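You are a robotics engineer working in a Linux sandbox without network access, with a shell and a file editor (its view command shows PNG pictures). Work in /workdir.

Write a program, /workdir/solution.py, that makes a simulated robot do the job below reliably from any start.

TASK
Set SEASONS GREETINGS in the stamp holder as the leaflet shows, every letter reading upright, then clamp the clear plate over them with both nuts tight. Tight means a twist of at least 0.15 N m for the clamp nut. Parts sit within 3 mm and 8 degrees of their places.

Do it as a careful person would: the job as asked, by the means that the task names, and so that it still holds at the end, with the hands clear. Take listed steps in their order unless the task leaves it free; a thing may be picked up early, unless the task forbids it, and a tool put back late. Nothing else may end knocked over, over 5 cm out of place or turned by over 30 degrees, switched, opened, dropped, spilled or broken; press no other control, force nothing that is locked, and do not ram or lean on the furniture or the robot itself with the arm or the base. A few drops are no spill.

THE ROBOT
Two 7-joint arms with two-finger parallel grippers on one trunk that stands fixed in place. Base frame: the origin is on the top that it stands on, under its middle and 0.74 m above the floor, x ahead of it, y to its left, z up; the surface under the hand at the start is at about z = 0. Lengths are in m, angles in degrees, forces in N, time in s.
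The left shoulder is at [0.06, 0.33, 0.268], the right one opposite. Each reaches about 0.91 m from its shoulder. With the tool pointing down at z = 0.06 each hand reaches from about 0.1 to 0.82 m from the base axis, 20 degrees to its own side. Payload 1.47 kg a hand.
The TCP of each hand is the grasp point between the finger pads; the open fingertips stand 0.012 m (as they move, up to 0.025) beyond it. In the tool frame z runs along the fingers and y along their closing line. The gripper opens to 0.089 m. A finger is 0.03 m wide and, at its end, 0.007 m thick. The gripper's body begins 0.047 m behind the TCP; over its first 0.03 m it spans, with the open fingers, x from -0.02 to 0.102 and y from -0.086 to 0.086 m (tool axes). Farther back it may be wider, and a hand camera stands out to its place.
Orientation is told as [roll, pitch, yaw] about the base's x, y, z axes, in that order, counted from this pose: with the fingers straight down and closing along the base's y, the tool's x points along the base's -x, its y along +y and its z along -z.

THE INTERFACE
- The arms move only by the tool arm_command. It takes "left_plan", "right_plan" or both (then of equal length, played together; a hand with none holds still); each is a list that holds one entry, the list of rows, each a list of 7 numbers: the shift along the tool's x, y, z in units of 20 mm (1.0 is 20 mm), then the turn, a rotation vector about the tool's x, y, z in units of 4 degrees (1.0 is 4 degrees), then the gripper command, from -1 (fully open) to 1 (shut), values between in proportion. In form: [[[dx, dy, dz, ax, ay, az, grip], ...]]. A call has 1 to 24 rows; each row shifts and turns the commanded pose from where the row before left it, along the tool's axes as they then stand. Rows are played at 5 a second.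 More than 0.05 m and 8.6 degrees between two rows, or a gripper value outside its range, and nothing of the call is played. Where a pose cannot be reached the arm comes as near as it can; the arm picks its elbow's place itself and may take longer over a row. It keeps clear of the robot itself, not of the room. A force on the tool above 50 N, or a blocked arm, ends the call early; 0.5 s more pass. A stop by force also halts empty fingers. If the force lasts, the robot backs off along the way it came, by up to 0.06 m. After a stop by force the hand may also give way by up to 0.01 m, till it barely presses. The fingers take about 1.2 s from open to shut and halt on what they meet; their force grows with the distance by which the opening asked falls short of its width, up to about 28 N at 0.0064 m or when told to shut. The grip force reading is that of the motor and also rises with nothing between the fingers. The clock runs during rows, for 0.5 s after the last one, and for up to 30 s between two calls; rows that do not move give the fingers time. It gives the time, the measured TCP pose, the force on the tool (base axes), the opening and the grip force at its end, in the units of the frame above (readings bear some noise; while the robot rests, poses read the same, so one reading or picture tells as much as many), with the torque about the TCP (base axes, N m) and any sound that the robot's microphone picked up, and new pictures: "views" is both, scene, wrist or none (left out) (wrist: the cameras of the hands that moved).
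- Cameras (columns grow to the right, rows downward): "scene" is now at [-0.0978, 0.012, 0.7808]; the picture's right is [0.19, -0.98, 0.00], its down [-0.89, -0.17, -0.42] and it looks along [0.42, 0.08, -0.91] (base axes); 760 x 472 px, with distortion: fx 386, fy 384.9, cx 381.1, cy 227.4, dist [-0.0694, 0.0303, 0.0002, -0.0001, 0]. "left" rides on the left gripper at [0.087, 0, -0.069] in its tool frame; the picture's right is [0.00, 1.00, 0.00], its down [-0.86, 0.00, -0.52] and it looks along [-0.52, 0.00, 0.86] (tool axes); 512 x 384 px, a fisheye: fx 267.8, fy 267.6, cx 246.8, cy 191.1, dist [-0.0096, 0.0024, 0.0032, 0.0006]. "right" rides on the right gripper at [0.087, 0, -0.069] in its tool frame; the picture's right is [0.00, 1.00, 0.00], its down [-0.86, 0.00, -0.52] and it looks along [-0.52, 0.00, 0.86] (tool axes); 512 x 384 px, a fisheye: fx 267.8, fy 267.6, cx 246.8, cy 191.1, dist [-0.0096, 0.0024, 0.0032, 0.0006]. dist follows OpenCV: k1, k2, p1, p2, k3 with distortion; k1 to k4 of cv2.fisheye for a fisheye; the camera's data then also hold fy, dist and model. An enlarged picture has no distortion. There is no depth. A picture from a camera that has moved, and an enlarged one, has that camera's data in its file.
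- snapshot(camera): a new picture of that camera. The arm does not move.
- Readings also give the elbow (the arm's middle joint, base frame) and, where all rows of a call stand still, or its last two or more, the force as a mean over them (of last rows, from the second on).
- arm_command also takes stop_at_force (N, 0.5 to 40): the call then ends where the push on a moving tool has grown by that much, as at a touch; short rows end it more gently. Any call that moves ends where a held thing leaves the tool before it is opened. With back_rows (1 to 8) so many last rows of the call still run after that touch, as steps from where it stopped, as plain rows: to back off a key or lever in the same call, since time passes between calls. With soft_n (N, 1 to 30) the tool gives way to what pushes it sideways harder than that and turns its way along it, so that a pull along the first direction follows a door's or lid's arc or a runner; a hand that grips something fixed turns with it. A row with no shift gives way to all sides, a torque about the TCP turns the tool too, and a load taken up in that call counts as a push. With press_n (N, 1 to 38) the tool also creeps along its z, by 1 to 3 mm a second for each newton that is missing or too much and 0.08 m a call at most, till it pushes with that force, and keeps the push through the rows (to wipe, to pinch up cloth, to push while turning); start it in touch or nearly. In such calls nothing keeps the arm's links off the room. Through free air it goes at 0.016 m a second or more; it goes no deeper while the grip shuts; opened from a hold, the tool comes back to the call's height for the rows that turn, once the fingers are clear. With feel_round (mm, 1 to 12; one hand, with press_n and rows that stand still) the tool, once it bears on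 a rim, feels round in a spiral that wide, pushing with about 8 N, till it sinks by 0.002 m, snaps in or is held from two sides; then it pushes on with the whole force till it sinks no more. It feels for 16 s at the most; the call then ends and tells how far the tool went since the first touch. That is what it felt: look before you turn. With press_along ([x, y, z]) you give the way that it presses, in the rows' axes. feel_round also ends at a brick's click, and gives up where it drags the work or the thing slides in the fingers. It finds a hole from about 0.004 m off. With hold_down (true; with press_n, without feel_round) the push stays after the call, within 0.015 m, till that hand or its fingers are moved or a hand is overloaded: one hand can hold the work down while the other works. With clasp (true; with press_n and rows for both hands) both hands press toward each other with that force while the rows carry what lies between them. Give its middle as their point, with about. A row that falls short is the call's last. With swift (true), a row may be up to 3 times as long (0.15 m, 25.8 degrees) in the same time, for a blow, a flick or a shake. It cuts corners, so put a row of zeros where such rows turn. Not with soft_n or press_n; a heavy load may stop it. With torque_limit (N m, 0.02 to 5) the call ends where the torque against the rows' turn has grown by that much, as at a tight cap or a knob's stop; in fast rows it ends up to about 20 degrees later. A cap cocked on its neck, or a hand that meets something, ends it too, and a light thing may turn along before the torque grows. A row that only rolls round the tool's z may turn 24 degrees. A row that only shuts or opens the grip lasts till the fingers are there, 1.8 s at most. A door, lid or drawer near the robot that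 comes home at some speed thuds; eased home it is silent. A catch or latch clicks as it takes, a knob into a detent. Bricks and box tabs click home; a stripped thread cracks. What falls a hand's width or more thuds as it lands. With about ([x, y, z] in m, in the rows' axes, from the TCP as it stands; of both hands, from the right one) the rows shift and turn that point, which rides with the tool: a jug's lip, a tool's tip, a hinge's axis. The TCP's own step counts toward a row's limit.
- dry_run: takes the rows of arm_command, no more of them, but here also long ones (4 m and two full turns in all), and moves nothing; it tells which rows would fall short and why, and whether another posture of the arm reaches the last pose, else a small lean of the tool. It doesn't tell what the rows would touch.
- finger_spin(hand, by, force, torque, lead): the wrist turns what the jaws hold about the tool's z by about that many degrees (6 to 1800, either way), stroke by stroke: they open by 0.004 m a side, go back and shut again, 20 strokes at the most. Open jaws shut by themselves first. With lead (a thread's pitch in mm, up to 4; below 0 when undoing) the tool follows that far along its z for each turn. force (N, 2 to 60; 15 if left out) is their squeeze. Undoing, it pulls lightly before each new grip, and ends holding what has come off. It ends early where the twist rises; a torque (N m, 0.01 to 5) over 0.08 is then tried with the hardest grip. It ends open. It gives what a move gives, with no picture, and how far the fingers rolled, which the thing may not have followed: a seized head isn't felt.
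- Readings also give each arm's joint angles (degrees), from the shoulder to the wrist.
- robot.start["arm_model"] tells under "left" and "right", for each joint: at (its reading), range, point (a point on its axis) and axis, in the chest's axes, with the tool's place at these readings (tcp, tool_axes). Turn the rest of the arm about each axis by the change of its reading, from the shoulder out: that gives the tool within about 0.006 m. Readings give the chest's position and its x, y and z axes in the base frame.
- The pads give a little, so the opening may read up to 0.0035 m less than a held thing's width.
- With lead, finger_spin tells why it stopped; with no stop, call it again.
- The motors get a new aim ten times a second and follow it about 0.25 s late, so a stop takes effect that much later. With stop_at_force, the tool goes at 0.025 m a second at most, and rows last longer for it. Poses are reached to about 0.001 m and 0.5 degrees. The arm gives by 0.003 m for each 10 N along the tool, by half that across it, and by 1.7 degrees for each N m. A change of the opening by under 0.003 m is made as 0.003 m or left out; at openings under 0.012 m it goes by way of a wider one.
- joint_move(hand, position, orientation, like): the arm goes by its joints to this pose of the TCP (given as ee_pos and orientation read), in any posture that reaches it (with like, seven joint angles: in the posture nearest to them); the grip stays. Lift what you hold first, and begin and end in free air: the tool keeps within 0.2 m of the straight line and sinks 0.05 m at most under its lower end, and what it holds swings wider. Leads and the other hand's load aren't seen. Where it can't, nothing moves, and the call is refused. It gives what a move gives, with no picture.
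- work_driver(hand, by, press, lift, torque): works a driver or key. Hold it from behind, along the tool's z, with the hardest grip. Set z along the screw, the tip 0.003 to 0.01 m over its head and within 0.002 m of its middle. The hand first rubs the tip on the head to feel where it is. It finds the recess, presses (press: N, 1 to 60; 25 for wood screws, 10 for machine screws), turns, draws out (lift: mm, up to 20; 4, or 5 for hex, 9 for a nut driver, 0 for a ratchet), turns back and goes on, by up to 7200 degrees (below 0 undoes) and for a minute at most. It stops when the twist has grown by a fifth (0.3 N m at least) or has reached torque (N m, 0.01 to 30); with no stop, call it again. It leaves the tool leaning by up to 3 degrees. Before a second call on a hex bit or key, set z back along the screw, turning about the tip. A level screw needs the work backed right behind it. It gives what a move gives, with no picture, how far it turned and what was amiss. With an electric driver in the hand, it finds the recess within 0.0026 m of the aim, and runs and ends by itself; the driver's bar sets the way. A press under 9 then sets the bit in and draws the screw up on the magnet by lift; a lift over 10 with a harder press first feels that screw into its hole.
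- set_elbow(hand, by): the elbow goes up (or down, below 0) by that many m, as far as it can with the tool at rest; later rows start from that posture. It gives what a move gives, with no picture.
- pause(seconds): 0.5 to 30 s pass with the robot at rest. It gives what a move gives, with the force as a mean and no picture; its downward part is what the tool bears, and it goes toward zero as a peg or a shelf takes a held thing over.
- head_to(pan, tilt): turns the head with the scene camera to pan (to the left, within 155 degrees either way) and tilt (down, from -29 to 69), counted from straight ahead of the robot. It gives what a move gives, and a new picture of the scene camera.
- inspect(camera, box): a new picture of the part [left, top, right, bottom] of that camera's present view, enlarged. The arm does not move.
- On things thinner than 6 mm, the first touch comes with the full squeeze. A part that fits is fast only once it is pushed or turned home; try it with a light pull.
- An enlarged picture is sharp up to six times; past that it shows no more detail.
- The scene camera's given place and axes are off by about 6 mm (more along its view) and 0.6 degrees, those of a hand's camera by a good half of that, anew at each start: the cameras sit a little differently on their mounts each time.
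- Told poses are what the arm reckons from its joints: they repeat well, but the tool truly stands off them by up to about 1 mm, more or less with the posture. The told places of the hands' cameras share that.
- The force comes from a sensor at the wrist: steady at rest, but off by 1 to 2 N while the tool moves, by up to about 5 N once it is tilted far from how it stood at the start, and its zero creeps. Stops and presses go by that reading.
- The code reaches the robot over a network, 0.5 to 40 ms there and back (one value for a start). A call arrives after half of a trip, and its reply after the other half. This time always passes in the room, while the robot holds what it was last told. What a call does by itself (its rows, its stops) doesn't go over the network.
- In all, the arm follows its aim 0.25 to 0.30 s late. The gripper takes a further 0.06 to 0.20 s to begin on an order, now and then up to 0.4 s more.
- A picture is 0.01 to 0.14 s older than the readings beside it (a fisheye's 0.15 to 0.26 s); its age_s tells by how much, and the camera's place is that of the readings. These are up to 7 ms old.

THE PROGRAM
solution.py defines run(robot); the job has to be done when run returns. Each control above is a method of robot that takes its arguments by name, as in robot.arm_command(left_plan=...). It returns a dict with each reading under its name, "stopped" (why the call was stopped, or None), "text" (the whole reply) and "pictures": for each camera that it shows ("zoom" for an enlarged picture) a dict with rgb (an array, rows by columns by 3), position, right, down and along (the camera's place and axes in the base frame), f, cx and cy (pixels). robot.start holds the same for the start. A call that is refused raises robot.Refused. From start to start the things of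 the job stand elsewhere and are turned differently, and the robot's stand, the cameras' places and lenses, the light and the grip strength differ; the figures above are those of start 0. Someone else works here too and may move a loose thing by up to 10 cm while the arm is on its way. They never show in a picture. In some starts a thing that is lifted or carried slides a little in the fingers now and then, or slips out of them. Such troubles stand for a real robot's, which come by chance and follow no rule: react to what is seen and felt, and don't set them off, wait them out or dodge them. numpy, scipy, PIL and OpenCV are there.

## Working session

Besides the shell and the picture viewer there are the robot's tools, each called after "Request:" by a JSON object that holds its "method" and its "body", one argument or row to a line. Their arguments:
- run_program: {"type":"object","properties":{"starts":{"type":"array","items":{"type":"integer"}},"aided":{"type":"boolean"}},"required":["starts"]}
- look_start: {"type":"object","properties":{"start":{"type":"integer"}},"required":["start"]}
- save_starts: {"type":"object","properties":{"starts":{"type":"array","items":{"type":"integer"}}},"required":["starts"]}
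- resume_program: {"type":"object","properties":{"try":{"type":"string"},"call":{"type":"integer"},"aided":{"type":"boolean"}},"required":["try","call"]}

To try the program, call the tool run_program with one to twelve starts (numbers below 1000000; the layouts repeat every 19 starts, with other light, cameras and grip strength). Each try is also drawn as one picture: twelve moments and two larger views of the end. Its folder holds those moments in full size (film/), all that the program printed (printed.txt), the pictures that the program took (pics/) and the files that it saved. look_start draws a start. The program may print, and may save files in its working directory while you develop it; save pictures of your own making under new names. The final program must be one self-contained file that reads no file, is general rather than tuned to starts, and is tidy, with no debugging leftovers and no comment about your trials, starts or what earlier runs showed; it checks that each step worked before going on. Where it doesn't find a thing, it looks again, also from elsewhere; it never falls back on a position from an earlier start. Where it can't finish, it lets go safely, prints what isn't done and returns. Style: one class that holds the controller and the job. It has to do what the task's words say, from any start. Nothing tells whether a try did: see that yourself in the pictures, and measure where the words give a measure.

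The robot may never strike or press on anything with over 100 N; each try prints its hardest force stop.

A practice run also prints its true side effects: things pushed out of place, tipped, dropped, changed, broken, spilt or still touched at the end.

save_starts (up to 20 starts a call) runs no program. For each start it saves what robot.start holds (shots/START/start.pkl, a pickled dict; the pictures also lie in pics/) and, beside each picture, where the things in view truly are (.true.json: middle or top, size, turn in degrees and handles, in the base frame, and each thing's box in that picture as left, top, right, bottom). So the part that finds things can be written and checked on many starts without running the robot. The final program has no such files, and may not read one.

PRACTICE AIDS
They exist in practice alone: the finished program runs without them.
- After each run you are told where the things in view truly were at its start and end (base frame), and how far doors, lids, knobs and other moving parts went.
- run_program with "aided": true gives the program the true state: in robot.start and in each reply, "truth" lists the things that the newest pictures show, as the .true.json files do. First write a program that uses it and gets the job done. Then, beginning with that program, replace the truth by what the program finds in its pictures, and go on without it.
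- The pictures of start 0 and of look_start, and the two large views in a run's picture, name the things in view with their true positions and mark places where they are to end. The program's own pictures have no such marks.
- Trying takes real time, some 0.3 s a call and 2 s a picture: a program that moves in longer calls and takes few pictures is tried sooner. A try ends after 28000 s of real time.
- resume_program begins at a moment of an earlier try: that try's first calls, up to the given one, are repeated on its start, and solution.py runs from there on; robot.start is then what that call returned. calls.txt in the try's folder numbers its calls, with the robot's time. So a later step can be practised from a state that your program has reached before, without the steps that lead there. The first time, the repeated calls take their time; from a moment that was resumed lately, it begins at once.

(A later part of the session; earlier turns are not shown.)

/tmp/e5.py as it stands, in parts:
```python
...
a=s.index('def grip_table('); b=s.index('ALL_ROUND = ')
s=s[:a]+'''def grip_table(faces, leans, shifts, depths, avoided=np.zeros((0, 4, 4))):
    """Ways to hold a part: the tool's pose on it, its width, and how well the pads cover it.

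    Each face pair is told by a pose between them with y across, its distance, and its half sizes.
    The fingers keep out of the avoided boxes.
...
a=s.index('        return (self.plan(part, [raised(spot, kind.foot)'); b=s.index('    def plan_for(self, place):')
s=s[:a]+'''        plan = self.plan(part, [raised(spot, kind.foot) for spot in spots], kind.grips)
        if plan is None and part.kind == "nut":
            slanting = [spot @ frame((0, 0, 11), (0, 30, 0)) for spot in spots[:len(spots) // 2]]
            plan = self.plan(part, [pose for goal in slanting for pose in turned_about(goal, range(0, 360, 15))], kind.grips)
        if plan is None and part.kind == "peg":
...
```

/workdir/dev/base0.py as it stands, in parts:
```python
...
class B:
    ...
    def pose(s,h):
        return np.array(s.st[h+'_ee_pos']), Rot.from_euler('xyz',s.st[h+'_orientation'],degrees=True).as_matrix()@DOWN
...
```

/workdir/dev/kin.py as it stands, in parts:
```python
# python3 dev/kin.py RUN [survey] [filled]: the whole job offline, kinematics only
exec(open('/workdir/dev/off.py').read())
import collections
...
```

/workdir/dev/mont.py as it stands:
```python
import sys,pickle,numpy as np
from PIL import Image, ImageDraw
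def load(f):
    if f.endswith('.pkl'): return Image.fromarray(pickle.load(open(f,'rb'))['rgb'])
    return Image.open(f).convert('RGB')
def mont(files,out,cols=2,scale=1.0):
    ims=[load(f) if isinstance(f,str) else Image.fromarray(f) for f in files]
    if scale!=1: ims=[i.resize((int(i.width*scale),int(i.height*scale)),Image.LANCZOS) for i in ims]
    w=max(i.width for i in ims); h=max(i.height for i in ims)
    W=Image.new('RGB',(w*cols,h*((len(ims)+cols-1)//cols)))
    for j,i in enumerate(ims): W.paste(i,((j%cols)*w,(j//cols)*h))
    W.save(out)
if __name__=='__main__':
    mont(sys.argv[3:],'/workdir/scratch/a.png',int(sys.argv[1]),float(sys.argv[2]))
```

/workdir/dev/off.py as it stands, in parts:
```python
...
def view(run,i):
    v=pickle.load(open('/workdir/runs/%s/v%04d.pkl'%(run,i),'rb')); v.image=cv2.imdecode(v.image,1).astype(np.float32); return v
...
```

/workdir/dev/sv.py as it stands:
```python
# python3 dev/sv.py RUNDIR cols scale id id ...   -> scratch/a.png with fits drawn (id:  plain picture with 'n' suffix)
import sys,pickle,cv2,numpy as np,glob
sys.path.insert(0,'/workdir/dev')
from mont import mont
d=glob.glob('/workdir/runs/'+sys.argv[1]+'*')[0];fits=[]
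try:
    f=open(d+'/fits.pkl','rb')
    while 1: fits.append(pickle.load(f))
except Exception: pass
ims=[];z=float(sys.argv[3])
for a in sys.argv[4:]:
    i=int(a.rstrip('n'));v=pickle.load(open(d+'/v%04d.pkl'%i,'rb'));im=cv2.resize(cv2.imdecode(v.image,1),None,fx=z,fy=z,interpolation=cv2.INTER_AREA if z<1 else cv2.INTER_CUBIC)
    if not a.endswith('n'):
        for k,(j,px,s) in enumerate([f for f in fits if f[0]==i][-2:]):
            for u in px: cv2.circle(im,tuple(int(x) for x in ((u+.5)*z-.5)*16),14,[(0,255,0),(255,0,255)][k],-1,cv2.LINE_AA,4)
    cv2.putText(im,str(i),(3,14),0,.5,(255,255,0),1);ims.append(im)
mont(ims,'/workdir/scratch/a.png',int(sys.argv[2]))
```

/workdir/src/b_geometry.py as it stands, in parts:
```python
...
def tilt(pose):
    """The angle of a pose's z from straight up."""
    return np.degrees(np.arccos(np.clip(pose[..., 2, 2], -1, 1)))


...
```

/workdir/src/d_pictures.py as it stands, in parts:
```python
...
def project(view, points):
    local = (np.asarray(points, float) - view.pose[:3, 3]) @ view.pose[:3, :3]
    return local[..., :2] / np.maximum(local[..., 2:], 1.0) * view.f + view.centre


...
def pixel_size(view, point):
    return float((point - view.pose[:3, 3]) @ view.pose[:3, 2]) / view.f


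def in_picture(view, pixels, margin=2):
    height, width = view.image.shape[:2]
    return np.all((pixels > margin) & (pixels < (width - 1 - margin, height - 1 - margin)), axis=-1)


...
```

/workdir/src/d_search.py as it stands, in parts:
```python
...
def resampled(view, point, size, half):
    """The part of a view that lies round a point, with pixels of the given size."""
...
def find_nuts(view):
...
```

Request:
{"method": "run_program", "body": {
  "starts": [59,64,65,71,74,63,58,60]
}}

```text
start 59: the program ran to its end; ended at 1097 s after 504 calls; force stops 0; side effects: none; picture: runs/034_start59/film.png
truly, at the start (base frame, m): peg letter s middle [0.453, 0.094, 0.028], turned -58.0 degrees; peg letter e middle [0.264, 0.252, 0.028], turned 59.0 degrees; peg letter a middle [0.302, -0.32, 0.028], turned 105.0 degrees; peg letter s middle [0.523, 0.088, 0.008], turned -67.0 degrees; peg letter o middle [0.258, -0.341, 0.028], turned -153.0 degrees; peg letter n middle [0.425, -0.348, 0.028], turned 89.0 degrees; peg letter s middle [0.5, -0.216, 0.028], turned -68.0 degrees; peg letter g middle [0.463, 0.265, 0.018], turned 107.0 degrees; peg letter r middle [0.483, 0.03, 0.028], turned -120.0 degrees; peg letter e middle [0.385, -0.359, 0.028], turned -18.0 degrees; peg letter e middle [0.376, 0.266, 0.028], turned 52.0 degrees; peg letter t middle [0.307, 0.207, 0.028], turned 77.0 degrees; peg letter i middle [0.474, -0.034, 0.028], turned -125.0 degrees; peg letter n middle [0.508, 0.21, 0.028], turned 45.0 degrees; peg letter g middle [0.348, -0.354, 0.028], turned 140.0 degrees; peg letter s middle [0.465, -0.18, 0.028], turned 51.0 degrees
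truly, at the end (base frame, m): peg letter s middle [0.411, -0.04, 0.03], turned -90.0 degrees; peg letter e middle [0.369, 0.001, 0.03], turned -90.0 degrees; peg letter a middle [0.411, -0.02, 0.031], turned -91.0 degrees; peg letter s middle [0.368, -0.119, 0.031], turned -90.0 degrees; peg letter o middle [0.411, -0.06, 0.031], turned -91.0 degrees; peg letter n middle [0.411, -0.08, 0.031], turned 90.0 degrees; peg letter s middle [0.411, -0.1, 0.031], turned -90.0 degrees; peg letter g middle [0.369, -0.099, 0.031], turned -90.0 degrees; peg letter r middle [0.37, 0.021, 0.03], turned -90.0 degrees; peg letter e middle [0.369, -0.019, 0.03], turned -90.0 degrees; peg letter e middle [0.411, 0.0, 0.03], turned -90.0 degrees; peg letter t middle [0.369, -0.039, 0.03], turned -90.0 degrees; peg letter i middle [0.369, -0.06, 0.03], turned -90.0 degrees; peg letter n middle [0.369, -0.079, 0.031], turned 90.0 degrees; peg letter g middle [0.369, 0.041, 0.03], turned -90.0 degrees; peg letter s middle [0.411, 0.02, 0.03], turned -90.0 degrees
The letters are set and the plate is clamped.

start 64: the program ran to its end; ended at 1311 s after 825 calls; force stops 0; side effects: none; picture: runs/034_start64/film.png
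truly, at the start (base frame, m): peg letter s middle [0.401, 0.129, 0.028], turned -106.0 degrees; peg letter e middle [0.41, 0.306, 0.028], turned -81.0 degrees; peg letter a middle [0.252, -0.256, 0.028], turned -147.0 degrees; peg letter s middle [0.455, 0.221, 0.028], turned -92.0 degrees; peg letter o middle [0.438, -0.291, 0.028], turned 31.0 degrees; peg letter n middle [0.428, -0.223, 0.028], turned 100.0 degrees; peg letter s middle [0.441, 0.013, 0.028], turned 136.0 degrees; peg letter g middle [0.458, 0.309, 0.028], turned -153.0 degrees; peg letter r middle [0.35, 0.187, 0.032], turned -90.0 degrees; peg letter e middle [0.392, -0.294, 0.028], turned 132.0 degrees; peg letter e middle [0.252, 0.23, 0.028], turned 100.0 degrees; peg letter t middle [0.405, 0.235, 0.032], turned -180.0 degrees; peg letter i middle [0.257, -0.194, 0.028], turned 34.0 degrees; peg letter n middle [0.279, 0.329, 0.028], turned -119.0 degrees; peg letter g middle [0.223, -0.303, 0.028], turned -18.0 degrees; peg letter s middle [0.475, -0.022, 0.019], turned 90.0 degrees
truly, at the end (base frame, m): peg letter s middle [0.359, -0.05, 0.03], turned -90.0 degrees; peg letter e middle [0.318, 0.05, 0.03], turned -90.0 degrees; peg letter a middle [0.36, 0.03, 0.03], turned -90.0 degrees; peg letter s middle [0.359, 0.069, 0.03], turned -90.0 degrees; peg letter o middle [0.359, -0.01, 0.031], turned 90.0 degrees; peg letter n middle [0.36, -0.03, 0.031], turned 90.0 degrees; peg letter s middle [0.36, 0.01, 0.03], turned -90.0 degrees; peg letter g middle [0.318, -0.05, 0.03], turned -90.0 degrees; peg letter r middle [0.318, 0.07, 0.03], turned -90.0 degrees; peg letter e middle [0.317, 0.029, 0.03], turned -90.0 degrees; peg letter e middle [0.359, 0.05, 0.03], turned -90.0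 degrees; peg letter t middle [0.318, 0.01, 0.03], turned -90.0 degrees; peg letter i middle [0.317, -0.01, 0.03], turned 90.0 degrees; peg letter n middle [0.318, -0.03, 0.03], turned -90.0 degrees; peg letter g middle [0.318, 0.089, 0.03], turned -90.0 degrees; peg letter s middle [0.318, -0.07, 0.031], turned -90.0 degrees
Trouble: no nut can be taken
Trouble: no nut can be taken
Trouble: no nut can be taken
Trouble: no nut can be taken
Trouble: no nut can be taken
Trouble: no nut can be taken
Trouble: no nut can be taken
The letters are set and the plate is clamped.

start 65: the program ran to its end; ended at 1089 s after 498 calls; force stops 0; side effects: none; picture: runs/034_start65/film.png
truly, at the start (base frame, m): peg letter s middle [0.499, 0.086, 0.028], turned -31.0 degrees; peg letter e middle [0.233, 0.345, 0.028], turned -88.0 degrees; peg letter a middle [0.402, -0.251, 0.028], turned -77.0 degrees; peg letter s middle [0.494, 0.174, 0.028], turned -115.0 degrees; peg letter o middle [0.264, -0.232, 0.028], turned -165.0 degrees; peg letter n middle [0.471, -0.25, 0.028], turned 44.0 degrees; peg letter s middle [0.318, 0.136, 0.028], turned -158.0 degrees; peg letter g middle [0.506, 0.298, 0.028], turned -127.0 degrees; peg letter r middle [0.32, 0.198, 0.028], turned 82.0 degrees; peg letter e middle [0.361, -0.244, 0.028], turned -36.0 degrees; peg letter e middle [0.352, 0.356, 0.028], turned 71.0 degrees; peg letter t middle [0.492, 0.367, 0.028], turned 176.0 degrees; peg letter i middle [0.527, 0.136, 0.016], turned 4.0 degrees; peg letter n middle [0.377, 0.433, 0.008], turned -159.0 degrees; peg letter g middle [0.502, -0.161, 0.028], turned -20.0 degrees; peg letter s middle [0.307, -0.125, 0.028], turned 157.0 degrees
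truly, at the end (base frame, m): peg letter s middle [0.411, 0.06, 0.03], turned -90.0 degrees; peg letter e middle [0.369, 0.1, 0.03], turned -90.0 degrees; peg letter a middle [0.411, 0.08, 0.031], turned -90.0 degrees; peg letter s middle [0.369, -0.019, 0.03], turned -90.0 degrees; peg letter o middle [0.411, 0.04, 0.031], turned 90.0 degrees; peg letter n middle [0.411, 0.021, 0.031], turned 90.0 degrees; peg letter s middle [0.411, 0.0, 0.03], turned -90.0 degrees; peg letter g middle [0.369, 0.001, 0.03], turned -90.0 degrees; peg letter r middle [0.37, 0.12, 0.031], turned -90.0 degrees; peg letter e middle [0.369, 0.08, 0.03], turned -90.0 degrees; peg letter e middle [0.411, 0.1, 0.031], turned -90.0 degrees; peg letter t middle [0.369, 0.06, 0.03], turned -90.0 degrees; peg letter i middle [0.369, 0.041, 0.03], turned 90.0 degrees; peg letter n middle [0.369, 0.02, 0.03], turned 90.0 degrees; peg letter g middle [0.37, 0.14, 0.031], turned -90.0 degrees; peg letter s middle [0.411, 0.12, 0.031], turned -90.0 degrees
Trouble: a nut is not where it was seen
The letters are set and the plate is clamped.

start 71: the program ran to its end; ended at 1076 s after 516 calls; force stops 0; side effects: none; picture: runs/034_start71/film.png
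truly, at the start (base frame, m): peg letter s middle [0.376, 0.067, 0.028], turned 6.0 degrees; peg letter e middle [0.151, 0.25, 0.028], turned 27.0 degrees; peg letter a middle [0.2, -0.27, 0.028], turned -67.0 degrees; peg letter s middle [0.219, 0.116, 0.028], turned 71.0 degrees; peg letter o middle [0.371, -0.342, 0.028], turned -98.0 degrees; peg letter n middle [0.355, -0.265, 0.032], turned -90.0 degrees; peg letter s middle [0.366, -0.112, 0.028], turned 91.0 degrees; peg letter g middle [0.463, 0.271, 0.008], turned -78.0 degrees; peg letter r middle [0.388, -0.037, 0.028], turned -24.0 degrees; peg letter e middle [0.329, -0.339, 0.028], turned -92.0 degrees; peg letter e middle [0.448, 0.204, 0.008], turned -71.0 degrees; peg letter t middle [0.304, 0.274, 0.028], turned -161.0 degrees; peg letter i middle [0.245, -0.217, 0.032], turned -90.0 degrees; peg letter n middle [0.187, 0.274, 0.028], turned 155.0 degrees; peg letter g middle [0.254, -0.341, 0.028], turned 42.0 degrees; peg letter s middle [0.379, -0.165, 0.028], turned 39.0 degrees
truly, at the end (base frame, m): peg letter s middle [0.311, -0.1, 0.031], turned -90.0 degrees; peg letter e middle [0.311, 0.0, 0.031], turned -90.0 degrees; peg letter a middle [0.311, -0.02, 0.031], turned -90.0 degrees; peg letter s middle [0.269, -0.12, 0.03], turned -90.0 degrees; peg letter o middle [0.311, -0.06, 0.031], turned -90.0 degrees; peg letter n middle [0.311, -0.08, 0.031], turned -90.0 degrees; peg letter s middle [0.311, -0.04, 0.031], turned -90.0 degrees; peg letter g middle [0.269, -0.1, 0.03], turned -90.0 degrees; peg letter r middle [0.269, 0.02, 0.03], turned -90.0 degrees; peg letter e middle [0.269, 0.0, 0.03], turned -90.0 degrees; peg letter e middle [0.269, -0.02, 0.03], turned -90.0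 degrees; peg letter t middle [0.269, -0.04, 0.03], turned -91.0 degrees; peg letter i middle [0.269, -0.06, 0.03], turned -90.0 degrees; peg letter n middle [0.269, -0.08, 0.03], turned 90.0 degrees; peg letter g middle [0.269, 0.04, 0.03], turned -90.0 degrees; peg letter s middle [0.311, 0.02, 0.031], turned -90.0 degrees
The letters are set and the plate is clamped.

start 74: the program ran to its end; ended at 1194 s after 594 calls; force stops 0; side effects: none; picture: runs/034_start74/film.png
truly, at the start (base frame, m): peg letter s middle [0.602, 0.241, 0.008], turned -170.0 degrees; peg letter e middle [0.281, 0.355, 0.028], turned 120.0 degrees; peg letter a middle [0.266, -0.235, 0.028], turned 20.0 degrees; peg letter s middle [0.497, 0.086, 0.028], turned 65.0 degrees; peg letter o middle [0.315, -0.252, 0.028], turned -109.0 degrees; peg letter n middle [0.495, -0.187, 0.028], turned 51.0 degrees; peg letter s middle [0.474, 0.154, 0.028], turned -51.0 degrees; peg letter g middle [0.414, 0.374, 0.028], turned -68.0 degrees; peg letter r middle [0.472, 0.208, 0.028], turned -127.0 degrees; peg letter e middle [0.414, -0.245, 0.028], turned 53.0 degrees; peg letter e middle [0.244, 0.358, 0.028], turned -35.0 degrees; peg letter t middle [0.344, 0.363, 0.028], turned -158.0 degrees; peg letter i middle [0.329, -0.071, 0.028], turned 17.0 degrees; peg letter n middle [0.301, 0.304, 0.028], turned -131.0 degrees; peg letter g middle [0.499, -0.237, 0.028], turned 145.0 degrees; peg letter s middle [0.459, 0.01, 0.028], turned -105.0 degrees
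truly, at the end (base frame, m): peg letter s middle [0.368, -0.021, 0.031], turned -90.0 degrees; peg letter e middle [0.41, 0.098, 0.03], turned -90.0 degrees; peg letter a middle [0.41, 0.078, 0.03], turned -90.0 degrees; peg letter s middle [0.41, -0.002, 0.03], turned -90.0 degrees; peg letter o middle [0.41, 0.038, 0.03], turned -90.0 degrees; peg letter n middle [0.41, 0.018, 0.03], turned 90.0 degrees; peg letter s middle [0.411, 0.118, 0.03], turned -90.0 degrees; peg letter g middle [0.368, -0.001, 0.031], turned -90.0 degrees; peg letter r middle [0.369, 0.119, 0.031], turned -90.0 degrees; peg letter e middle [0.369, 0.079, 0.031], turned -90.0 degrees; peg letter e middle [0.368, 0.099, 0.031], turned -90.0 degrees; peg letter t middle [0.369, 0.059, 0.031], turned -90.0 degrees; peg letter i middle [0.368, 0.039, 0.031], turned 90.0 degrees; peg letter n middle [0.368, 0.019, 0.031], turned -90.0 degrees; peg letter g middle [0.369, 0.139, 0.031], turned -90.0 degrees; peg letter s middle [0.411, 0.058, 0.03], turned -90.0 degrees
Trouble: the peg is not between the fingers
Trouble: the right hand has no free way
The letters are set and the plate is clamped.

start 63: the program ran to its end; ended at 1086 s after 494 calls; force stops 0; side effects: none; picture: runs/034_start63/film.png
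truly, at the start (base frame, m): peg letter s middle [0.485, 0.152, 0.028], turned 163.0 degrees; peg letter e middle [0.4, 0.235, 0.032], turned 0.0 degrees; peg letter a middle [0.434, -0.309, 0.028], turned -72.0 degrees; peg letter s middle [0.324, -0.016, 0.028], turned -145.0 degrees; peg letter o middle [0.314, -0.232, 0.028], turned -27.0 degrees; peg letter n middle [0.274, -0.27, 0.028], turned 84.0 degrees; peg letter s middle [0.312, -0.099, 0.028], turned 162.0 degrees; peg letter g middle [0.27, 0.329, 0.028], turned 24.0 degrees; peg letter r middle [0.501, 0.105, 0.028], turned 147.0 degrees; peg letter e middle [0.279, -0.302, 0.028], turned -20.0 degrees; peg letter e middle [0.382, 0.314, 0.028], turned 92.0 degrees; peg letter t middle [0.57, 0.293, 0.018], turned -19.0 degrees; peg letter i middle [0.483, 0.017, 0.028], turned 68.0 degrees; peg letter n middle [0.234, 0.31, 0.028], turned 47.0 degrees; peg letter g middle [0.5, -0.247, 0.028], turned 98.0 degrees; peg letter s middle [0.322, 0.034, 0.028], turned 48.0 degrees
truly, at the end (base frame, m): peg letter s middle [0.368, -0.07, 0.03], turned -90.0 degrees; peg letter e middle [0.41, 0.05, 0.03], turned -90.0 degrees; peg letter a middle [0.41, 0.03, 0.031], turned -90.0 degrees; peg letter s middle [0.41, -0.05, 0.031], turned -90.0 degrees; peg letter o middle [0.41, -0.01, 0.031], turned -90.0 degrees; peg letter n middle [0.41, -0.03, 0.031], turned -90.0 degrees; peg letter s middle [0.411, 0.07, 0.031], turned -90.0 degrees; peg letter g middle [0.368, -0.05, 0.031], turned -90.0 degrees; peg letter r middle [0.369, 0.07, 0.031], turned -90.0 degrees; peg letter e middle [0.368, 0.03, 0.031], turned -90.0 degrees; peg letter e middle [0.369, 0.05, 0.031], turned -90.0 degrees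; peg letter t middle [0.368, 0.01, 0.031], turned -90.0 degrees; peg letter i middle [0.368, -0.01, 0.031], turned 90.0 degrees; peg letter n middle [0.368, -0.03, 0.031], turned 90.0 degrees; peg letter g middle [0.369, 0.09, 0.031], turned -90.0 degrees; peg letter s middle [0.41, 0.01, 0.031], turned -90.0 degrees
Trouble: the left hand was stopped on its way
The letters are set and the plate is clamped.

start 58: the program ran to its end; ended at 1171 s after 602 calls; force stops 0; side effects: none; picture: runs/034_start58/film.png
truly, at the start (base frame, m): peg letter s middle [0.483, 0.151, 0.028], turned 27.0 degrees; peg letter e middle [0.4, 0.285, 0.032], turned 0.0 degrees; peg letter a middle [0.42, -0.24, 0.028], turned 21.0 degrees; peg letter s middle [0.49, 0.27, 0.028], turned 171.0 degrees; peg letter o middle [0.305, -0.161, 0.028], turned -170.0 degrees; peg letter n middle [0.483, -0.205, 0.028], turned 45.0 degrees; peg letter s middle [0.316, -0.116, 0.028], turned 144.0 degrees; peg letter g middle [0.421, 0.363, 0.028], turned -41.0 degrees; peg letter r middle [0.486, -0.014, 0.028], turned 115.0 degrees; peg letter e middle [0.563, -0.183, 0.008], turned -39.0 degrees; peg letter e middle [0.549, 0.364, 0.008], turned -30.0 degrees; peg letter t middle [0.349, 0.357, 0.028], turned -11.0 degrees; peg letter i middle [0.473, 0.033, 0.028], turned 99.0 degrees; peg letter n middle [0.258, 0.371, 0.028], turned 53.0 degrees; peg letter g middle [0.256, -0.252, 0.028], turned -157.0 degrees; peg letter s middle [0.455, -0.117, 0.032], turned -90.0 degrees
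truly, at the end (base frame, m): peg letter s middle [0.411, 0.06, 0.03], turned -90.0 degrees; peg letter e middle [0.411, 0.1, 0.03], turned -90.0 degrees; peg letter a middle [0.411, 0.08, 0.031], turned -90.0 degrees; peg letter s middle [0.411, 0.12, 0.03], turned -90.0 degrees; peg letter o middle [0.411, 0.04, 0.031], turned -90.0 degrees; peg letter n middle [0.411, 0.02, 0.031], turned 90.0 degrees; peg letter s middle [0.369, -0.02, 0.031], turned -90.0 degrees; peg letter g middle [0.369, 0.0, 0.031], turned -90.0 degrees; peg letter r middle [0.369, 0.12, 0.03], turned -90.0 degrees; peg letter e middle [0.369, 0.08, 0.03], turned -90.0 degrees; peg letter e middle [0.369, 0.1, 0.03], turned -90.0 degrees; peg letter t middle [0.369, 0.06, 0.03], turned -90.0 degrees; peg letter i middle [0.369, 0.04, 0.031], turned 90.0 degrees; peg letter n middle [0.369, 0.02, 0.031], turned -90.0 degrees; peg letter g middle [0.369, 0.139, 0.03], turned -90.0 degrees; peg letter s middle [0.411, -0.001, 0.031], turned -90.0 degrees
Trouble: the right hand was stopped on its way
Trouble: the right hand was stopped on its way
Trouble: a peg is not where it was seen
Trouble: a nut could not be turned: it turns too hard, or the strokes slip, at about 0.23 N m
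The letters are set and the plate is clamped.

start 60: the program ran to its end; ended at 866 s after 765 calls; force stops 0; side effects: none; picture: runs/034_start60/film.png
truly, at the start (base frame, m): peg letter s middle [0.488, 0.245, 0.028], turned 148.0 degrees; peg letter e middle [0.265, 0.341, 0.028], turned -69.0 degrees; peg letter a middle [0.249, -0.232, 0.028], turned -17.0 degrees; peg letter s middle [0.478, 0.136, 0.028], turned 50.0 degrees; peg letter o middle [0.406, -0.254, 0.028], turned 91.0 degrees; peg letter n middle [0.316, -0.185, 0.028], turned -91.0 degrees; peg letter s middle [0.5, -0.083, 0.028], turned -108.0 degrees; peg letter g middle [0.3, 0.208, 0.028], turned 120.0 degrees; peg letter r middle [0.503, 0.028, 0.028], turned 91.0 degrees; peg letter e middle [0.4, -0.213, 0.032], turned 0.0 degrees; peg letter e middle [0.268, 0.415, 0.008], turned 108.0 degrees; peg letter t middle [0.419, 0.374, 0.028], turned -39.0 degrees; peg letter i middle [0.326, 0.103, 0.028], turned 166.0 degrees; peg letter n middle [0.509, 0.364, 0.028], turned -86.0 degrees; peg letter g middle [0.337, -0.249, 0.028], turned 118.0 degrees; peg letter s middle [0.487, -0.121, 0.028], turned 44.0 degrees
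truly, at the end (base frame, m): peg letter s middle [0.411, 0.12, 0.031], turned -90.0 degrees; peg letter e middle [0.41, 0.1, 0.031], turned -90.0 degrees; peg letter a middle [0.411, 0.08, 0.031], turned -90.0 degrees; peg letter s middle [0.411, 0.06, 0.031], turned -90.0 degrees; peg letter o middle [0.411, 0.041, 0.031], turned 90.0 degrees; peg letter n middle [0.411, 0.02, 0.031], turned -90.0 degrees; peg letter s middle [0.411, 0.0, 0.031], turned -91.0 degrees; peg letter g middle [0.369, 0.14, 0.031], turned -90.0 degrees; peg letter r middle [0.369, 0.12, 0.031], turned -90.0 degrees; peg letter e middle [0.368, 0.101, 0.031], turned -90.0 degrees; peg letter e middle [0.369, 0.08, 0.031], turned -90.0 degrees; peg letter t middle [0.369, 0.06, 0.031], turned -90.0 degrees; peg letter i middle [0.369, 0.04, 0.031], turned -90.0 degrees; peg letter n middle [0.369, 0.02, 0.031], turned -90.0 degrees; peg letter g middle [0.369, 0.0, 0.031], turned -90.0 degrees; peg letter s middle [0.369, -0.02, 0.031], turned -90.0 degrees
Trouble: the peg is not between the fingers
Trouble: a plate is not where it was seen
Trouble: no plate can be taken
Trouble: a plate is not where it was seen
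Trouble: a plate is not where it was seen
Trouble: no plate can be taken
Trouble: no plate can be taken
Trouble: no plate can be taken
Trouble: no plate can be taken
Trouble: no plate can be taken
Not done: set the plate, set the nut, set the nut, tighten the nuts
```

```bash
cd /workdir; python3 dev/lg.py 034 16 | grep -v " read "
```

```text
== 034_start58 DONE 1170.8 1733 c602 texts 0 tight 2 slides 3.6@290.3 4.4@419.4 2.7@600.2
   290.3 aside E l [558, 360, 8] 0/0 -> [432, -149, 35] t90
   316.6 c220 MISHAP in reach the right hand was stopped on its way
   357.4 c248 MISHAP in reach the right hand was stopped on its way
   386.7 c269 MISHAP in measure a peg is not where it was seen
   419.4 aside E r [385, -189, 35] 45/45 -> [428, 309, 54] t0
   478.6 aside E r [571, -188, 8] 8/8 -> [293, 230, 18] t90
   504.9 aside E l [294, 229, 18] 23/68 -> [427, -189, 54] t0
   1103.8 c568 MISHAP in spin a nut could not be turned: it turns too hard, or the strokes slip, at about 0.23 N m
== 034_start59 DONE 1096.5 1620 c503 texts 0 tight 2 slides 2.6@422.5
   422.5 aside G l [520, 97, 8] 38/37 -> [427, -232, 35] t90
   450.1 aside G r [428, -231, 35] 30/60 -> [372, 209, 54] t0
   477.7 c318 MISHAP in call joint_move was refused: it found no way there; nothing moved
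   491.7 aside G l [472, 268, 18] 53/37 -> [372, -289, 54] t0
   746.2 aside nut r [216, -201, 12] 15/60 -> [285, -165, 21] t30
== 034_start60 FAIL 865.9 1137 c765 texts 0 tight 0 slides 
   259.1 c182 MISHAP in pick the peg is not between the fingers
   343.6 aside E l [264, 425, 8] 38/53 -> [428, -189, 54] t0
   505.8 c352 MISHAP in measure a plate is not where it was seen
   509.6 c376 MISHAP in fill no plate can be taken
   570.8 c434 MISHAP in measure a plate is not where it was seen
   625.0 c493 MISHAP in measure a plate is not where it was seen
   676.0 c549 MISHAP in fill no plate can be taken
   721.6 c603 MISHAP in fill no plate can be taken
   769.1 c657 MISHAP in fill no plate can be taken
   817.9 c711 MISHAP in fill no plate can be taken
   865.9 c765 MISHAP in fill no plate can be taken
== 034_start63 DONE 1086.1 1679 c494 texts 1 tight 2 slides 7.5@343.0 7.1@345.6
   343.0 aside T l [570, 292, 8] 30/60 -> [427, 268, 35] t90
   373.0 c257 MISHAP in travel the left hand was stopped on its way
   426.8 aside T l [346, -252, 35] 23/67 -> [427, 259, 54] t0
== 034_start64 DONE 1310.8 1974 c825 texts 1 tight 2 slides 3.5@458.0
   458.0 aside S l [483, -23, 23] 6/45 -> [377, -191, 54] t0
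   545.5 aside nut l [168, -253, 11] 13/37 -> [322, -191, 35] t0
   638.7 c393 MISHAP in fill no nut can be taken
   643.4 c415 MISHAP in fill no nut can be taken
   686.7 c467 MISHAP in fill no nut can be taken
   729.2 c520 MISHAP in fill no nut can be taken
   773.8 c573 MISHAP in fill no nut can be taken
   816.8 c626 MISHAP in fill no nut can be taken
   861.3 c679 MISHAP in fill no nut can be taken
   925.7 aside nut r [83, 67, 8] 22/22 -> [235, 135, 18] t0
== 034_start65 DONE 1088.8 1685 c498 texts 1 tight 2 slides 6.0@394.0
   363.5 aside I l [536, 136, 20] 2/30 -> [432, 269, 35] t90
   394.0 aside I l [432, 269, 35] 47/53 -> [373, -189, 54] t0
   446.7 aside N l [373, 441, 8] 38/53 -> [428, -189, 54] t0
   664.2 c402 MISHAP in measure a nut is not where it was seen
== 034_start71 DONE 1075.9 1647 c516 texts 0 tight 2 slides 
   319.5 aside E l [458, 207, 8] 0/0 -> [336, 214, 35] t90
   345.0 aside E l [337, 215, 35] 45/45 -> [375, -65, 37] t0
   460.6 aside G r [453, 269, 8] 53/38 -> [328, -241, 54] t0
   560.7 aside nut l [90, -53, 8] 22/23 -> [155, -55, 18] t0
   735.5 aside nut r [56, 96, 8] 30/30 -> [185, 85, 18] t0
== 034_start74 DONE 1194.4 1813 c589 texts 1 tight 3 slides 4.2@601.4
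   94.6 aside E r [282, 355, 37] 7/8 -> [373, 309, 54] t0
   193.4 c131 MISHAP in pick the peg is not between the fingers
   222.5 c151 MISHAP in call joint_move was refused: it found no way there; nothing moved
   223.5 c152 MISHAP in call joint_move was refused: it found no way there; nothing moved
   224.5 c153 MISHAP in call joint_move was refused: it found no way there; nothing moved
   229.4 c155 MISHAP in call joint_move was refused: it found no way there; nothing moved
   235.1 c157 MISHAP in call joint_move was refused: it found no way there; nothing moved
   235.1 c157 MISHAP in travel the right hand has no free way
   275.2 aside O r [300, -296, 8] 23/67 -> [428, -141, 54] t0
   577.1 aside S l [593, 239, 8] 60/60 -> [368, -181, 35] t90
   601.4 aside S r [367, -178, 35] 45/45 -> [285, 185, 37] t0
   826.4 aside nut r [220, 302, 12] 3/23 -> [428, 261, 35] t0
```

View /workdir/runs/034_start60/film.png

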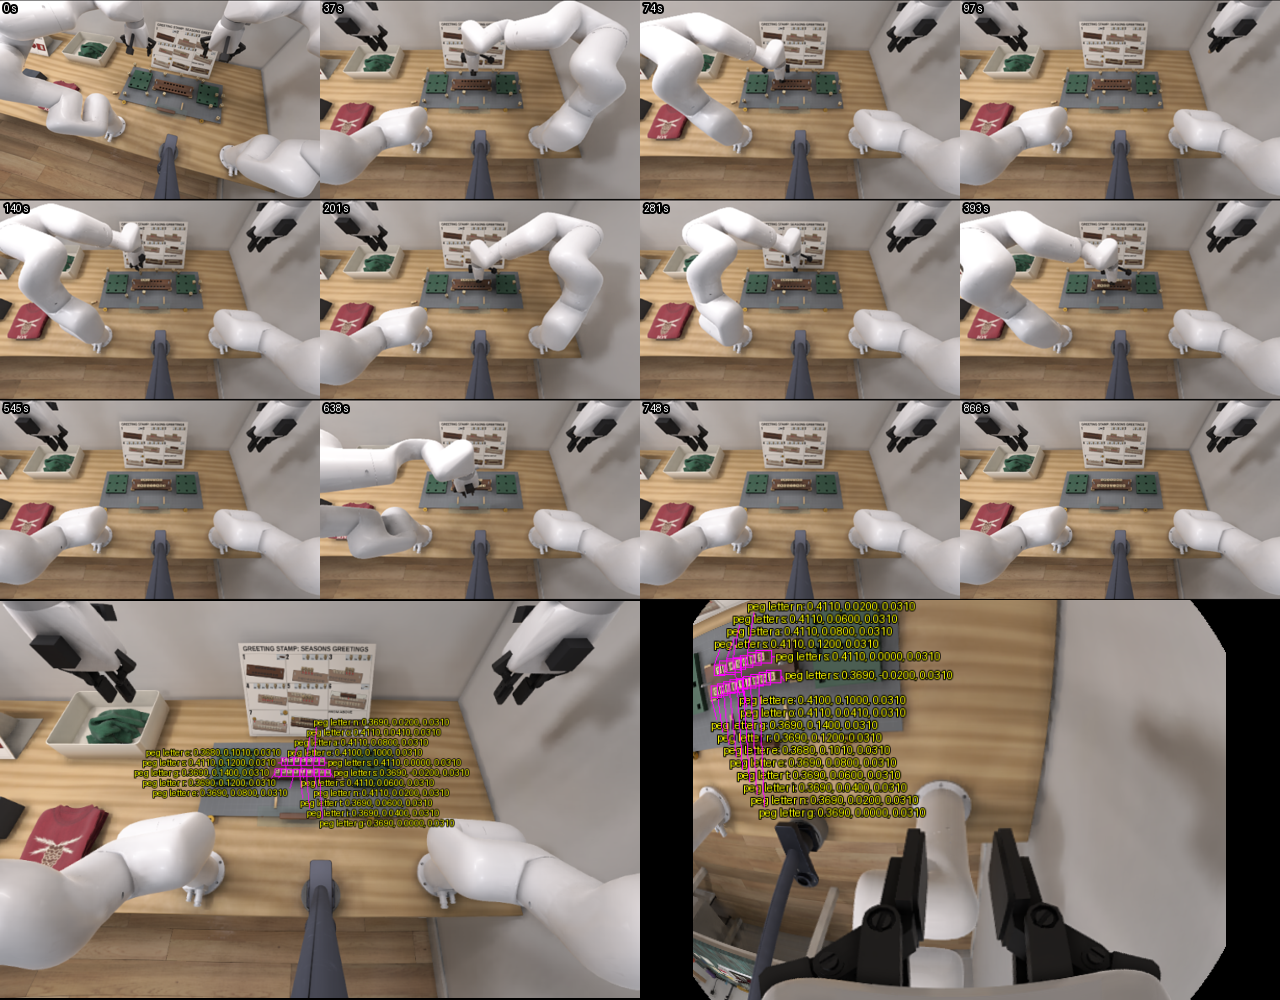

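```bash
cd /workdir; grep -n "survey\|plate" runs/034_start60/log.txt | grep -v "MISHAP" | sed 's/survey.*plate/survey plate/' | cut -c1-150 | head -12; grep -B1 "plate is not where" runs/034_start60/log.txt | grep locate; python3 dev/sv.py 034_start60 3 0.8 352 434 493
```

```text
41:  48.4    76 c43 survey plate(230,69,7) peg(265,424,8 t90)
232: 265.2   333 c194 survey plate(229,68,9) peg(265,424,8 t90)
433: 501.1   613 c348 plan plate ('left', None, [229.0, 68.0, 9.0], 'tilt 3/0', [-15.0, -0.0, 29.0], 'FINAL')
441: 509.6   648 c375 survey nut(219,-148,11 t28) nut(219,331,13 t83)
442: 509.6   649 c376 plan plate None
498: 561.5   719 c428 survey plate(230,69,7)
500: 566.0   723 c430 plan plate ('right', None, [230.0, 69.0, 7.0], 'tilt 2/0', [-15.0, 0.0, 32.5], 'FINAL')
562: 617.2   790 c488 survey plate(229,68,10)
564: 621.4   793 c490 plan plate ('right', None, [229.0, 68.0, 10.0], 'tilt 4/0', [-15.0, 0.0, 29.0], 'FINAL')
625: 672.0   861 c547 survey nut(219,-148,11 t28) nut(220,331,13 t87)
627: 676.0   865 c549 plan plate None
682: 717.4   927 c601 survey nut(219,-148,11 t26) nut(218,328,13 t87)
 505.8   618 c352     locate v352 sup 0.46 [226.82  64.13  22.33] [-2.9 -8.  -1. ]
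 570.8   727 c434     locate v434 sup 0.35 [222.51  68.04  15.69] [-0.5 -5.4 -2.8]
 625.0   797 c493     locate v493 sup 0.27 [223.5   69.12  24.61] [ 0.  -2.2 -0.4]
```

View /workdir/scratch/a.png

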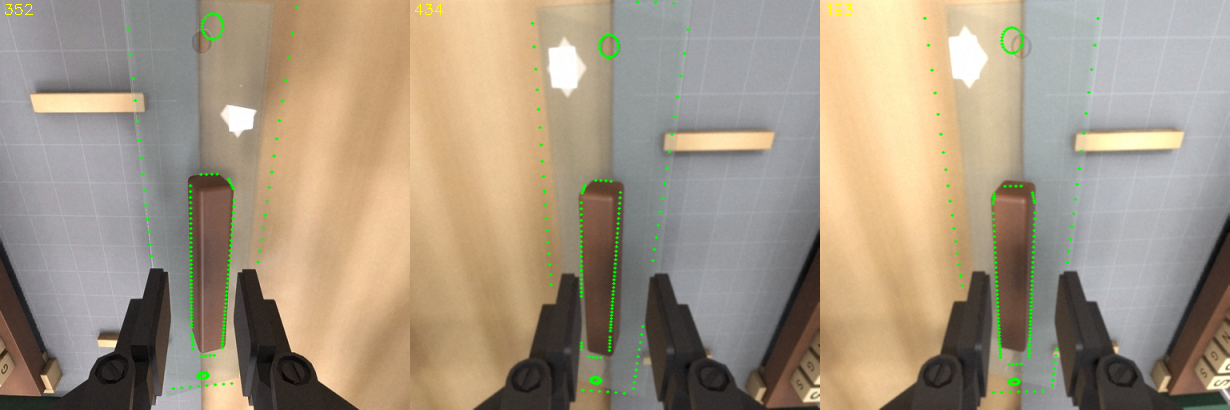

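```bash
cd /workdir; echo 64; awk '$1>630 && $1<930' runs/034_start64/log.txt | grep "survey\|plan\|MISHAP" | cut -c1-150 | head -14; awk '$1>860 && $1<930' runs/034_start64/log.txt | grep "survey\|plan\|MISHAP\|measure" | cut -c1-150;  echo 58; awk '$1>303 && $1<388' runs/034_start58/log.txt | grep -v "survey\| fit \| locate " | cut -c1-210 | head -24; echo 74; awk '$1>188 && $1<246' runs/034_start74/log.txt | grep -v " fit \| locate " | cut -c1-170 | head -30
```

```text
64
 638.7   823 c393 plan nut None
 638.7   823 c393 MISHAP in fill no nut can be taken
 643.4   846 c415 survey 
 643.4   846 c415 plan nut None
 643.4   846 c415 MISHAP in fill no nut can be taken
 686.7   904 c467 survey 
 686.7   904 c467 plan nut None
 686.7   904 c467 MISHAP in fill no nut can be taken
 729.2   964 c520 survey 
 729.2   964 c520 plan nut None
 729.2   964 c520 MISHAP in fill no nut can be taken
 773.8  1028 c573 survey 
 773.8  1028 c573 plan nut None
 773.8  1028 c573 MISHAP in fill no nut can be taken
 861.3  1146 c679 survey 
 861.3  1146 c679 plan nut None
 861.3  1146 c679 MISHAP in fill no nut can be taken
 885.8  1194 c716 survey nut(94,67,13 t56)
 885.8  1204 c716 plan nut ('right', None, [94.0, 67.0, 13.0], 'tilt 24/45', [-8.0, -0.0, 22.5], ('aside', [425.0, 65.0, 21.0], 30))
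 900.1  1218 c720 measure nut None [83.82 67.94  7.98] [   0.     0.  -105.3] tilt 0 
 900.1  1222 c720 plan nut ('right', None, [84.0, 68.0, 8.0], 'tilt 22/22', [8.0, -0.0, 23.5], ('aside', [235.0, 135.0, 18.0], 0))
 912.6  1236 c726 measure nut None [83.4  67.41  8.  ] [   0.   -0. -105.] tilt 0 
 912.6  1239 c726 plan nut ('right', None, [83.0, 67.0, 8.0], 'tilt 22/22', [8.0, -0.0, 23.5], ('aside', [235.0, 135.0, 18.0], 0))
58
 303.1   363 c211   travel right [ 452. -183.   91.] [  2.  19.  -0. 123.  42.  70.  36.]
 304.1   363 c212   glide right err [0.1 0.1 0.3] [-0.2 -0.2  0.2] z 91.2 F [1.8, 0.5, -0.5] w 25.9 
 304.1   365 c213 measure peg None [ 433.49 -151.67   34.82] [87.8 23.2 23.2] tilt 90 
 304.1   367 c213 plan E ('right', None, [433.0, -152.0, 35.0], 'tilt 45/45', [12.0, -0.0, 22.5], ('aside', [373.0, 309.0, 54.0], 0))
 307.0   370 c214   glide right err [-0.3 -0.3  0.3] [ 0.3  0.3 -0.4] z 75.1 F [1.7, 0.4, -0.7] w 25.9 
 309.0   371 c215   glide right err [-0.4  0.4  0.3] [ 0.3 -0.2  0.2] z 59.5 F [1.6, 0.4, -0.4] w 25.9 
 312.1   375 c217   glide right err [0.4 0.4 0.5] [ 0. -0. -0.] z 130.2 F [1.5, 0.5, -0.8] w 16.1 
 315.9   379 c219   travel right [348. 309. 111.] [ 78.  48.  -1.  76. -54.  58. 107.]
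 316.6   380 c220   glide right err [-0.4  0.6 27.8] [ 0.2 -0.2  0. ] z 108.7 F [1.2, 0.5, 0.9] w 16.1 STOP
 316.6   380 c220 MISHAP in reach the right hand was stopped on its way
 316.6   380 c220 RECOVER holds True
 318.0   382 c221   glide right err [ 0.6 -0.5 -0.1] [ 0. -0. -0.] z 148.6 F [1.1, 0.4, 1.2] w 16.1 
 321.8   385 c223   travel right [ 437. -158.  114.] [  6.  14.  -1. 126.  43.  70.  39.]
 323.1   386 c224   glide right err [ 0.2 -0.1 -0.2] [ 0.3 -0.3 -0.1] z 84.3 F [1.3, 0.4, -0.5] w 16.1 
 326.3   390 c225   stopped arm_command stopped in row 14 (right hand): the force on the tool change [[0.2, -0.7, 0.0], [1.4, 0.2, 0.3]]
 326.3   390 c225   glide right err [0.4 0.  2.2] [-0.2  0.2 -0.1] z 61.7 F [1.4, 0.2, 0.3] w 16.1 STOP
 328.9   393 c227   glide right err [-0.1 -0.6 -0.1] [ 0.   0.  -0.1] z 93.3 F [1.7, 0.8, -0.3] w 25.9 
 330.4   394 c228   glide right err [-0.1  0.2 -0.4] [-0.   0.   0.1] z 124.7 F [1.6, 0.3, -0.8] w 25.9 
 332.4   395 c229   travel right [ 300. -350.  440.] [ -4. -40.  -0. 116.  -0. 104.  -4.]
 332.4   412 c238 plan E ('right', None, [431.0, -148.0, 35.0], 'tilt 44/45', [12.0, -0.0, 22.5], ('aside', [373.0, 309.0, 54.0], 0))
 344.4   420 c239   travel right [ 448. -182.   92.] [  2.  17.  -0. 125.  42.  68.  35.]
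 345.4   421 c240   glide right err [-0.  -0.3  0.5] [-0.1 -0.3 -0. ] z 92.9 F [1.7, 0.5, -0.4] w 25.9 
 345.4   422 c241 measure peg None [ 432.58 -149.62   34.72] [87.8 23.4 23.4] tilt 90 
 345.4   423 c241 plan E ('right', None, [433.0, -150.0, 35.0], 'tilt 45/45', [12.0, -0.0, 22.5], ('aside', [373.0, 309.0, 54.0], 0))
74
 188.6   253 c128   glide right err [-0.1 -0.   0.3] [-0.3 -0.1  0.3] z 79.8 F [-0.1, -0.2, 0.1] w 25.9 
 190.6   255 c129   glide right err [-0.5 -0.   0.1] [ 0.2 -0.2 -0.2] z 57.6 F [-0.4, 0.1, 0.1] w 25.9 
 193.4   258 c131   stopped arm_command stopped in row 6 (right hand): the held thing left the tool; the commanded pose is now the measured one [[0.1, -0.1, -0.4], [0.1, 
 193.4   258 c131   glide right err [-0.4 -0.2  0.4] [-0. -0.  0.] z 128.0 F [0.1, 0.0, -0.4] w 0.0 STOP
 193.4   258 c131 MISHAP in pick the peg is not between the fingers
 193.4   258 c131 RECOVER holds False
 196.1   260 c133   glide right err [0.1 0.2 0.1] [-0. -0.  0.] z 173.0 F [-0.1, 0.0, -0.2] w 25.9 
 199.3   262 c134   travel right [ 300. -350.  440.] [ -4. -40.  -0. 116.  -0. 104.  -4.]
 199.3   280 c143 survey R(472,207,37) nut(219,302,11 t24) E(244,357,37) N(494,-188,37) N(301,303,37) I(329,-72,37) E(414,-246,37) S(497,85,37) nut(239,-119,18) G(414,373
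 199.3   281 c143 plan O ('right', None, [301.0, -295.0, 8.0], 'tilt 36/52', [12.0, 0.0, 22.5], ('aside', [305.0, 75.0, 37.0], 0))
 211.2   287 c144   travel right [ 292. -324.   70.] [-25. -24.  -1. 173.  50.  50.  41.]
 212.2   288 c145   glide right err [-0.3  0.  -0.3] [-0.  -0.1 -0.2] z 69.5 F [0.2, -0.4, -0.4] w 25.9 
 212.2   289 c146 measure peg None [ 301.52 -296.61    7.94] [ 58.1 -75.7  58.1] tilt 90 
 212.2   291 c146 plan O ('right', None, [302.0, -297.0, 8.0], 'tilt 30/60', [9.0, 0.0, 24.0], ('aside', [305.0, 75.0, 37.0], 0))
 214.7   292 c147   glide right err [-0.5  0.7 -0.3] [-0.3  0.2  0.2] z 52.0 F [0.2, -0.4, -0.3] w 25.9 
 216.8   294 c148   glide right err [-0.4  0.4 -0.3] [0.2 0.1 0.2] z 32.9 F [0.3, -0.8, -0.6] w 25.9 
 219.8   296 c150   glide right err [-0.9  0.  -0.4] [-0.  -0.2 -0.1] z 102.6 F [0.2, -0.5, -0.7] w 16.1 
 222.5   300 c151 MISHAP in call joint_move was refused: it found no way there; nothing moved
 223.5   301 c152 MISHAP in call joint_move was refused: it found no way there; nothing moved
 224.5   302 c153 MISHAP in call joint_move was refused: it found no way there; nothing moved
 229.4   308 c155 MISHAP in call joint_move was refused: it found no way there; nothing moved
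 235.1   315 c157 MISHAP in call joint_move was refused: it found no way there; nothing moved
 235.1   315 c157 MISHAP in travel the right hand has no free way
 235.1   315 c157 RECOVER holds True
 236.4   316 c158   glide right err [0.6 0.  0.2] [-0. -0. -0.] z 190.6 F [-0.2, 0.2, -0.1] w 16.1 
 239.8   319 c159   travel right [ 300. -300.   88.] [-14. -32.  -0. 174.  43.  47.  58.]
 241.0   321 c160   glide right err [ 0.3  0.3 -0.2] [-0.1  0.1  0.2] z 57.7 F [0.0, -0.3, -0.2] w 16.1 
 244.4   323 c161   stopped arm_command stopped in row 14 (right hand): the force on the tool change [[0.1, 0.0, -0.4], [0.2, -0.4, 0.0]]
 244.4   323 c161   glide right err [-0.1 -0.1  0.5] [-0.1  0.1  0.2] z 33.4 F [0.2, -0.4, 0.0] w 16.1 STOP
```

```bash
cd /workdir; python3 - <<'E'
exec(open('/workdir/dev/off.py').read())
from dev.mont import mont
pt=np.array([83.4,67.4,8]); ims=[]
for i in list(range(394,468))+list(range(680,717)):
    if not os.path.exists('runs/034_start64/v%04d.pkl'%i): continue
    v=view('034_start64',i)
    if (pt-v.pose[:3,3])@v.pose[:3,2]>50 and in_picture(v,project(v,pt),0):
        r=[(round(s,2),p.pose[:3,3].round().tolist(),round(float(tilt(p.pose)))) for s,p in find_nuts(v)]
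        print(i,v.camera,project(v,pt),v.image.shape,'%.2f'%pixel_size(v,pt),r)
        im=np.ascontiguousarray(resampled(v,pt,0.4,(120,120)).image).astype(np.uint8); cv2.putText(im,str(i),(3,14),0,.5,(255,255,0),1); ims.append(im)
mont(ims[:12],'/workdir/scratch/a.png',6)
E
```

```text
396 scene [245.9 328.4] (473, 760, 3) 0.49 []
405 scene [254.8  66.5] (473, 760, 3) 0.55 []
417 scene [245.9 328.4] (473, 760, 3) 0.49 []
426 scene [254.8  66.5] (473, 760, 3) 0.55 []
439 left [165.6 350.8] (512, 512, 3) 0.63 []
442 left [365.9 467.4] (512, 512, 3) 0.75 []
455 right [154.2 402. ] (512, 512, 3) 0.68 []
682 scene [245.9 328.4] (473, 760, 3) 0.49 []
691 scene [254.8  66.5] (473, 760, 3) 0.55 []
704 left [164.8 351.7] (512, 512, 3) 0.64 [(0.65, [97.0, 69.0, 16.0], 53)]
707 left [365.8 469.6] (512, 512, 3) 0.74 []
```

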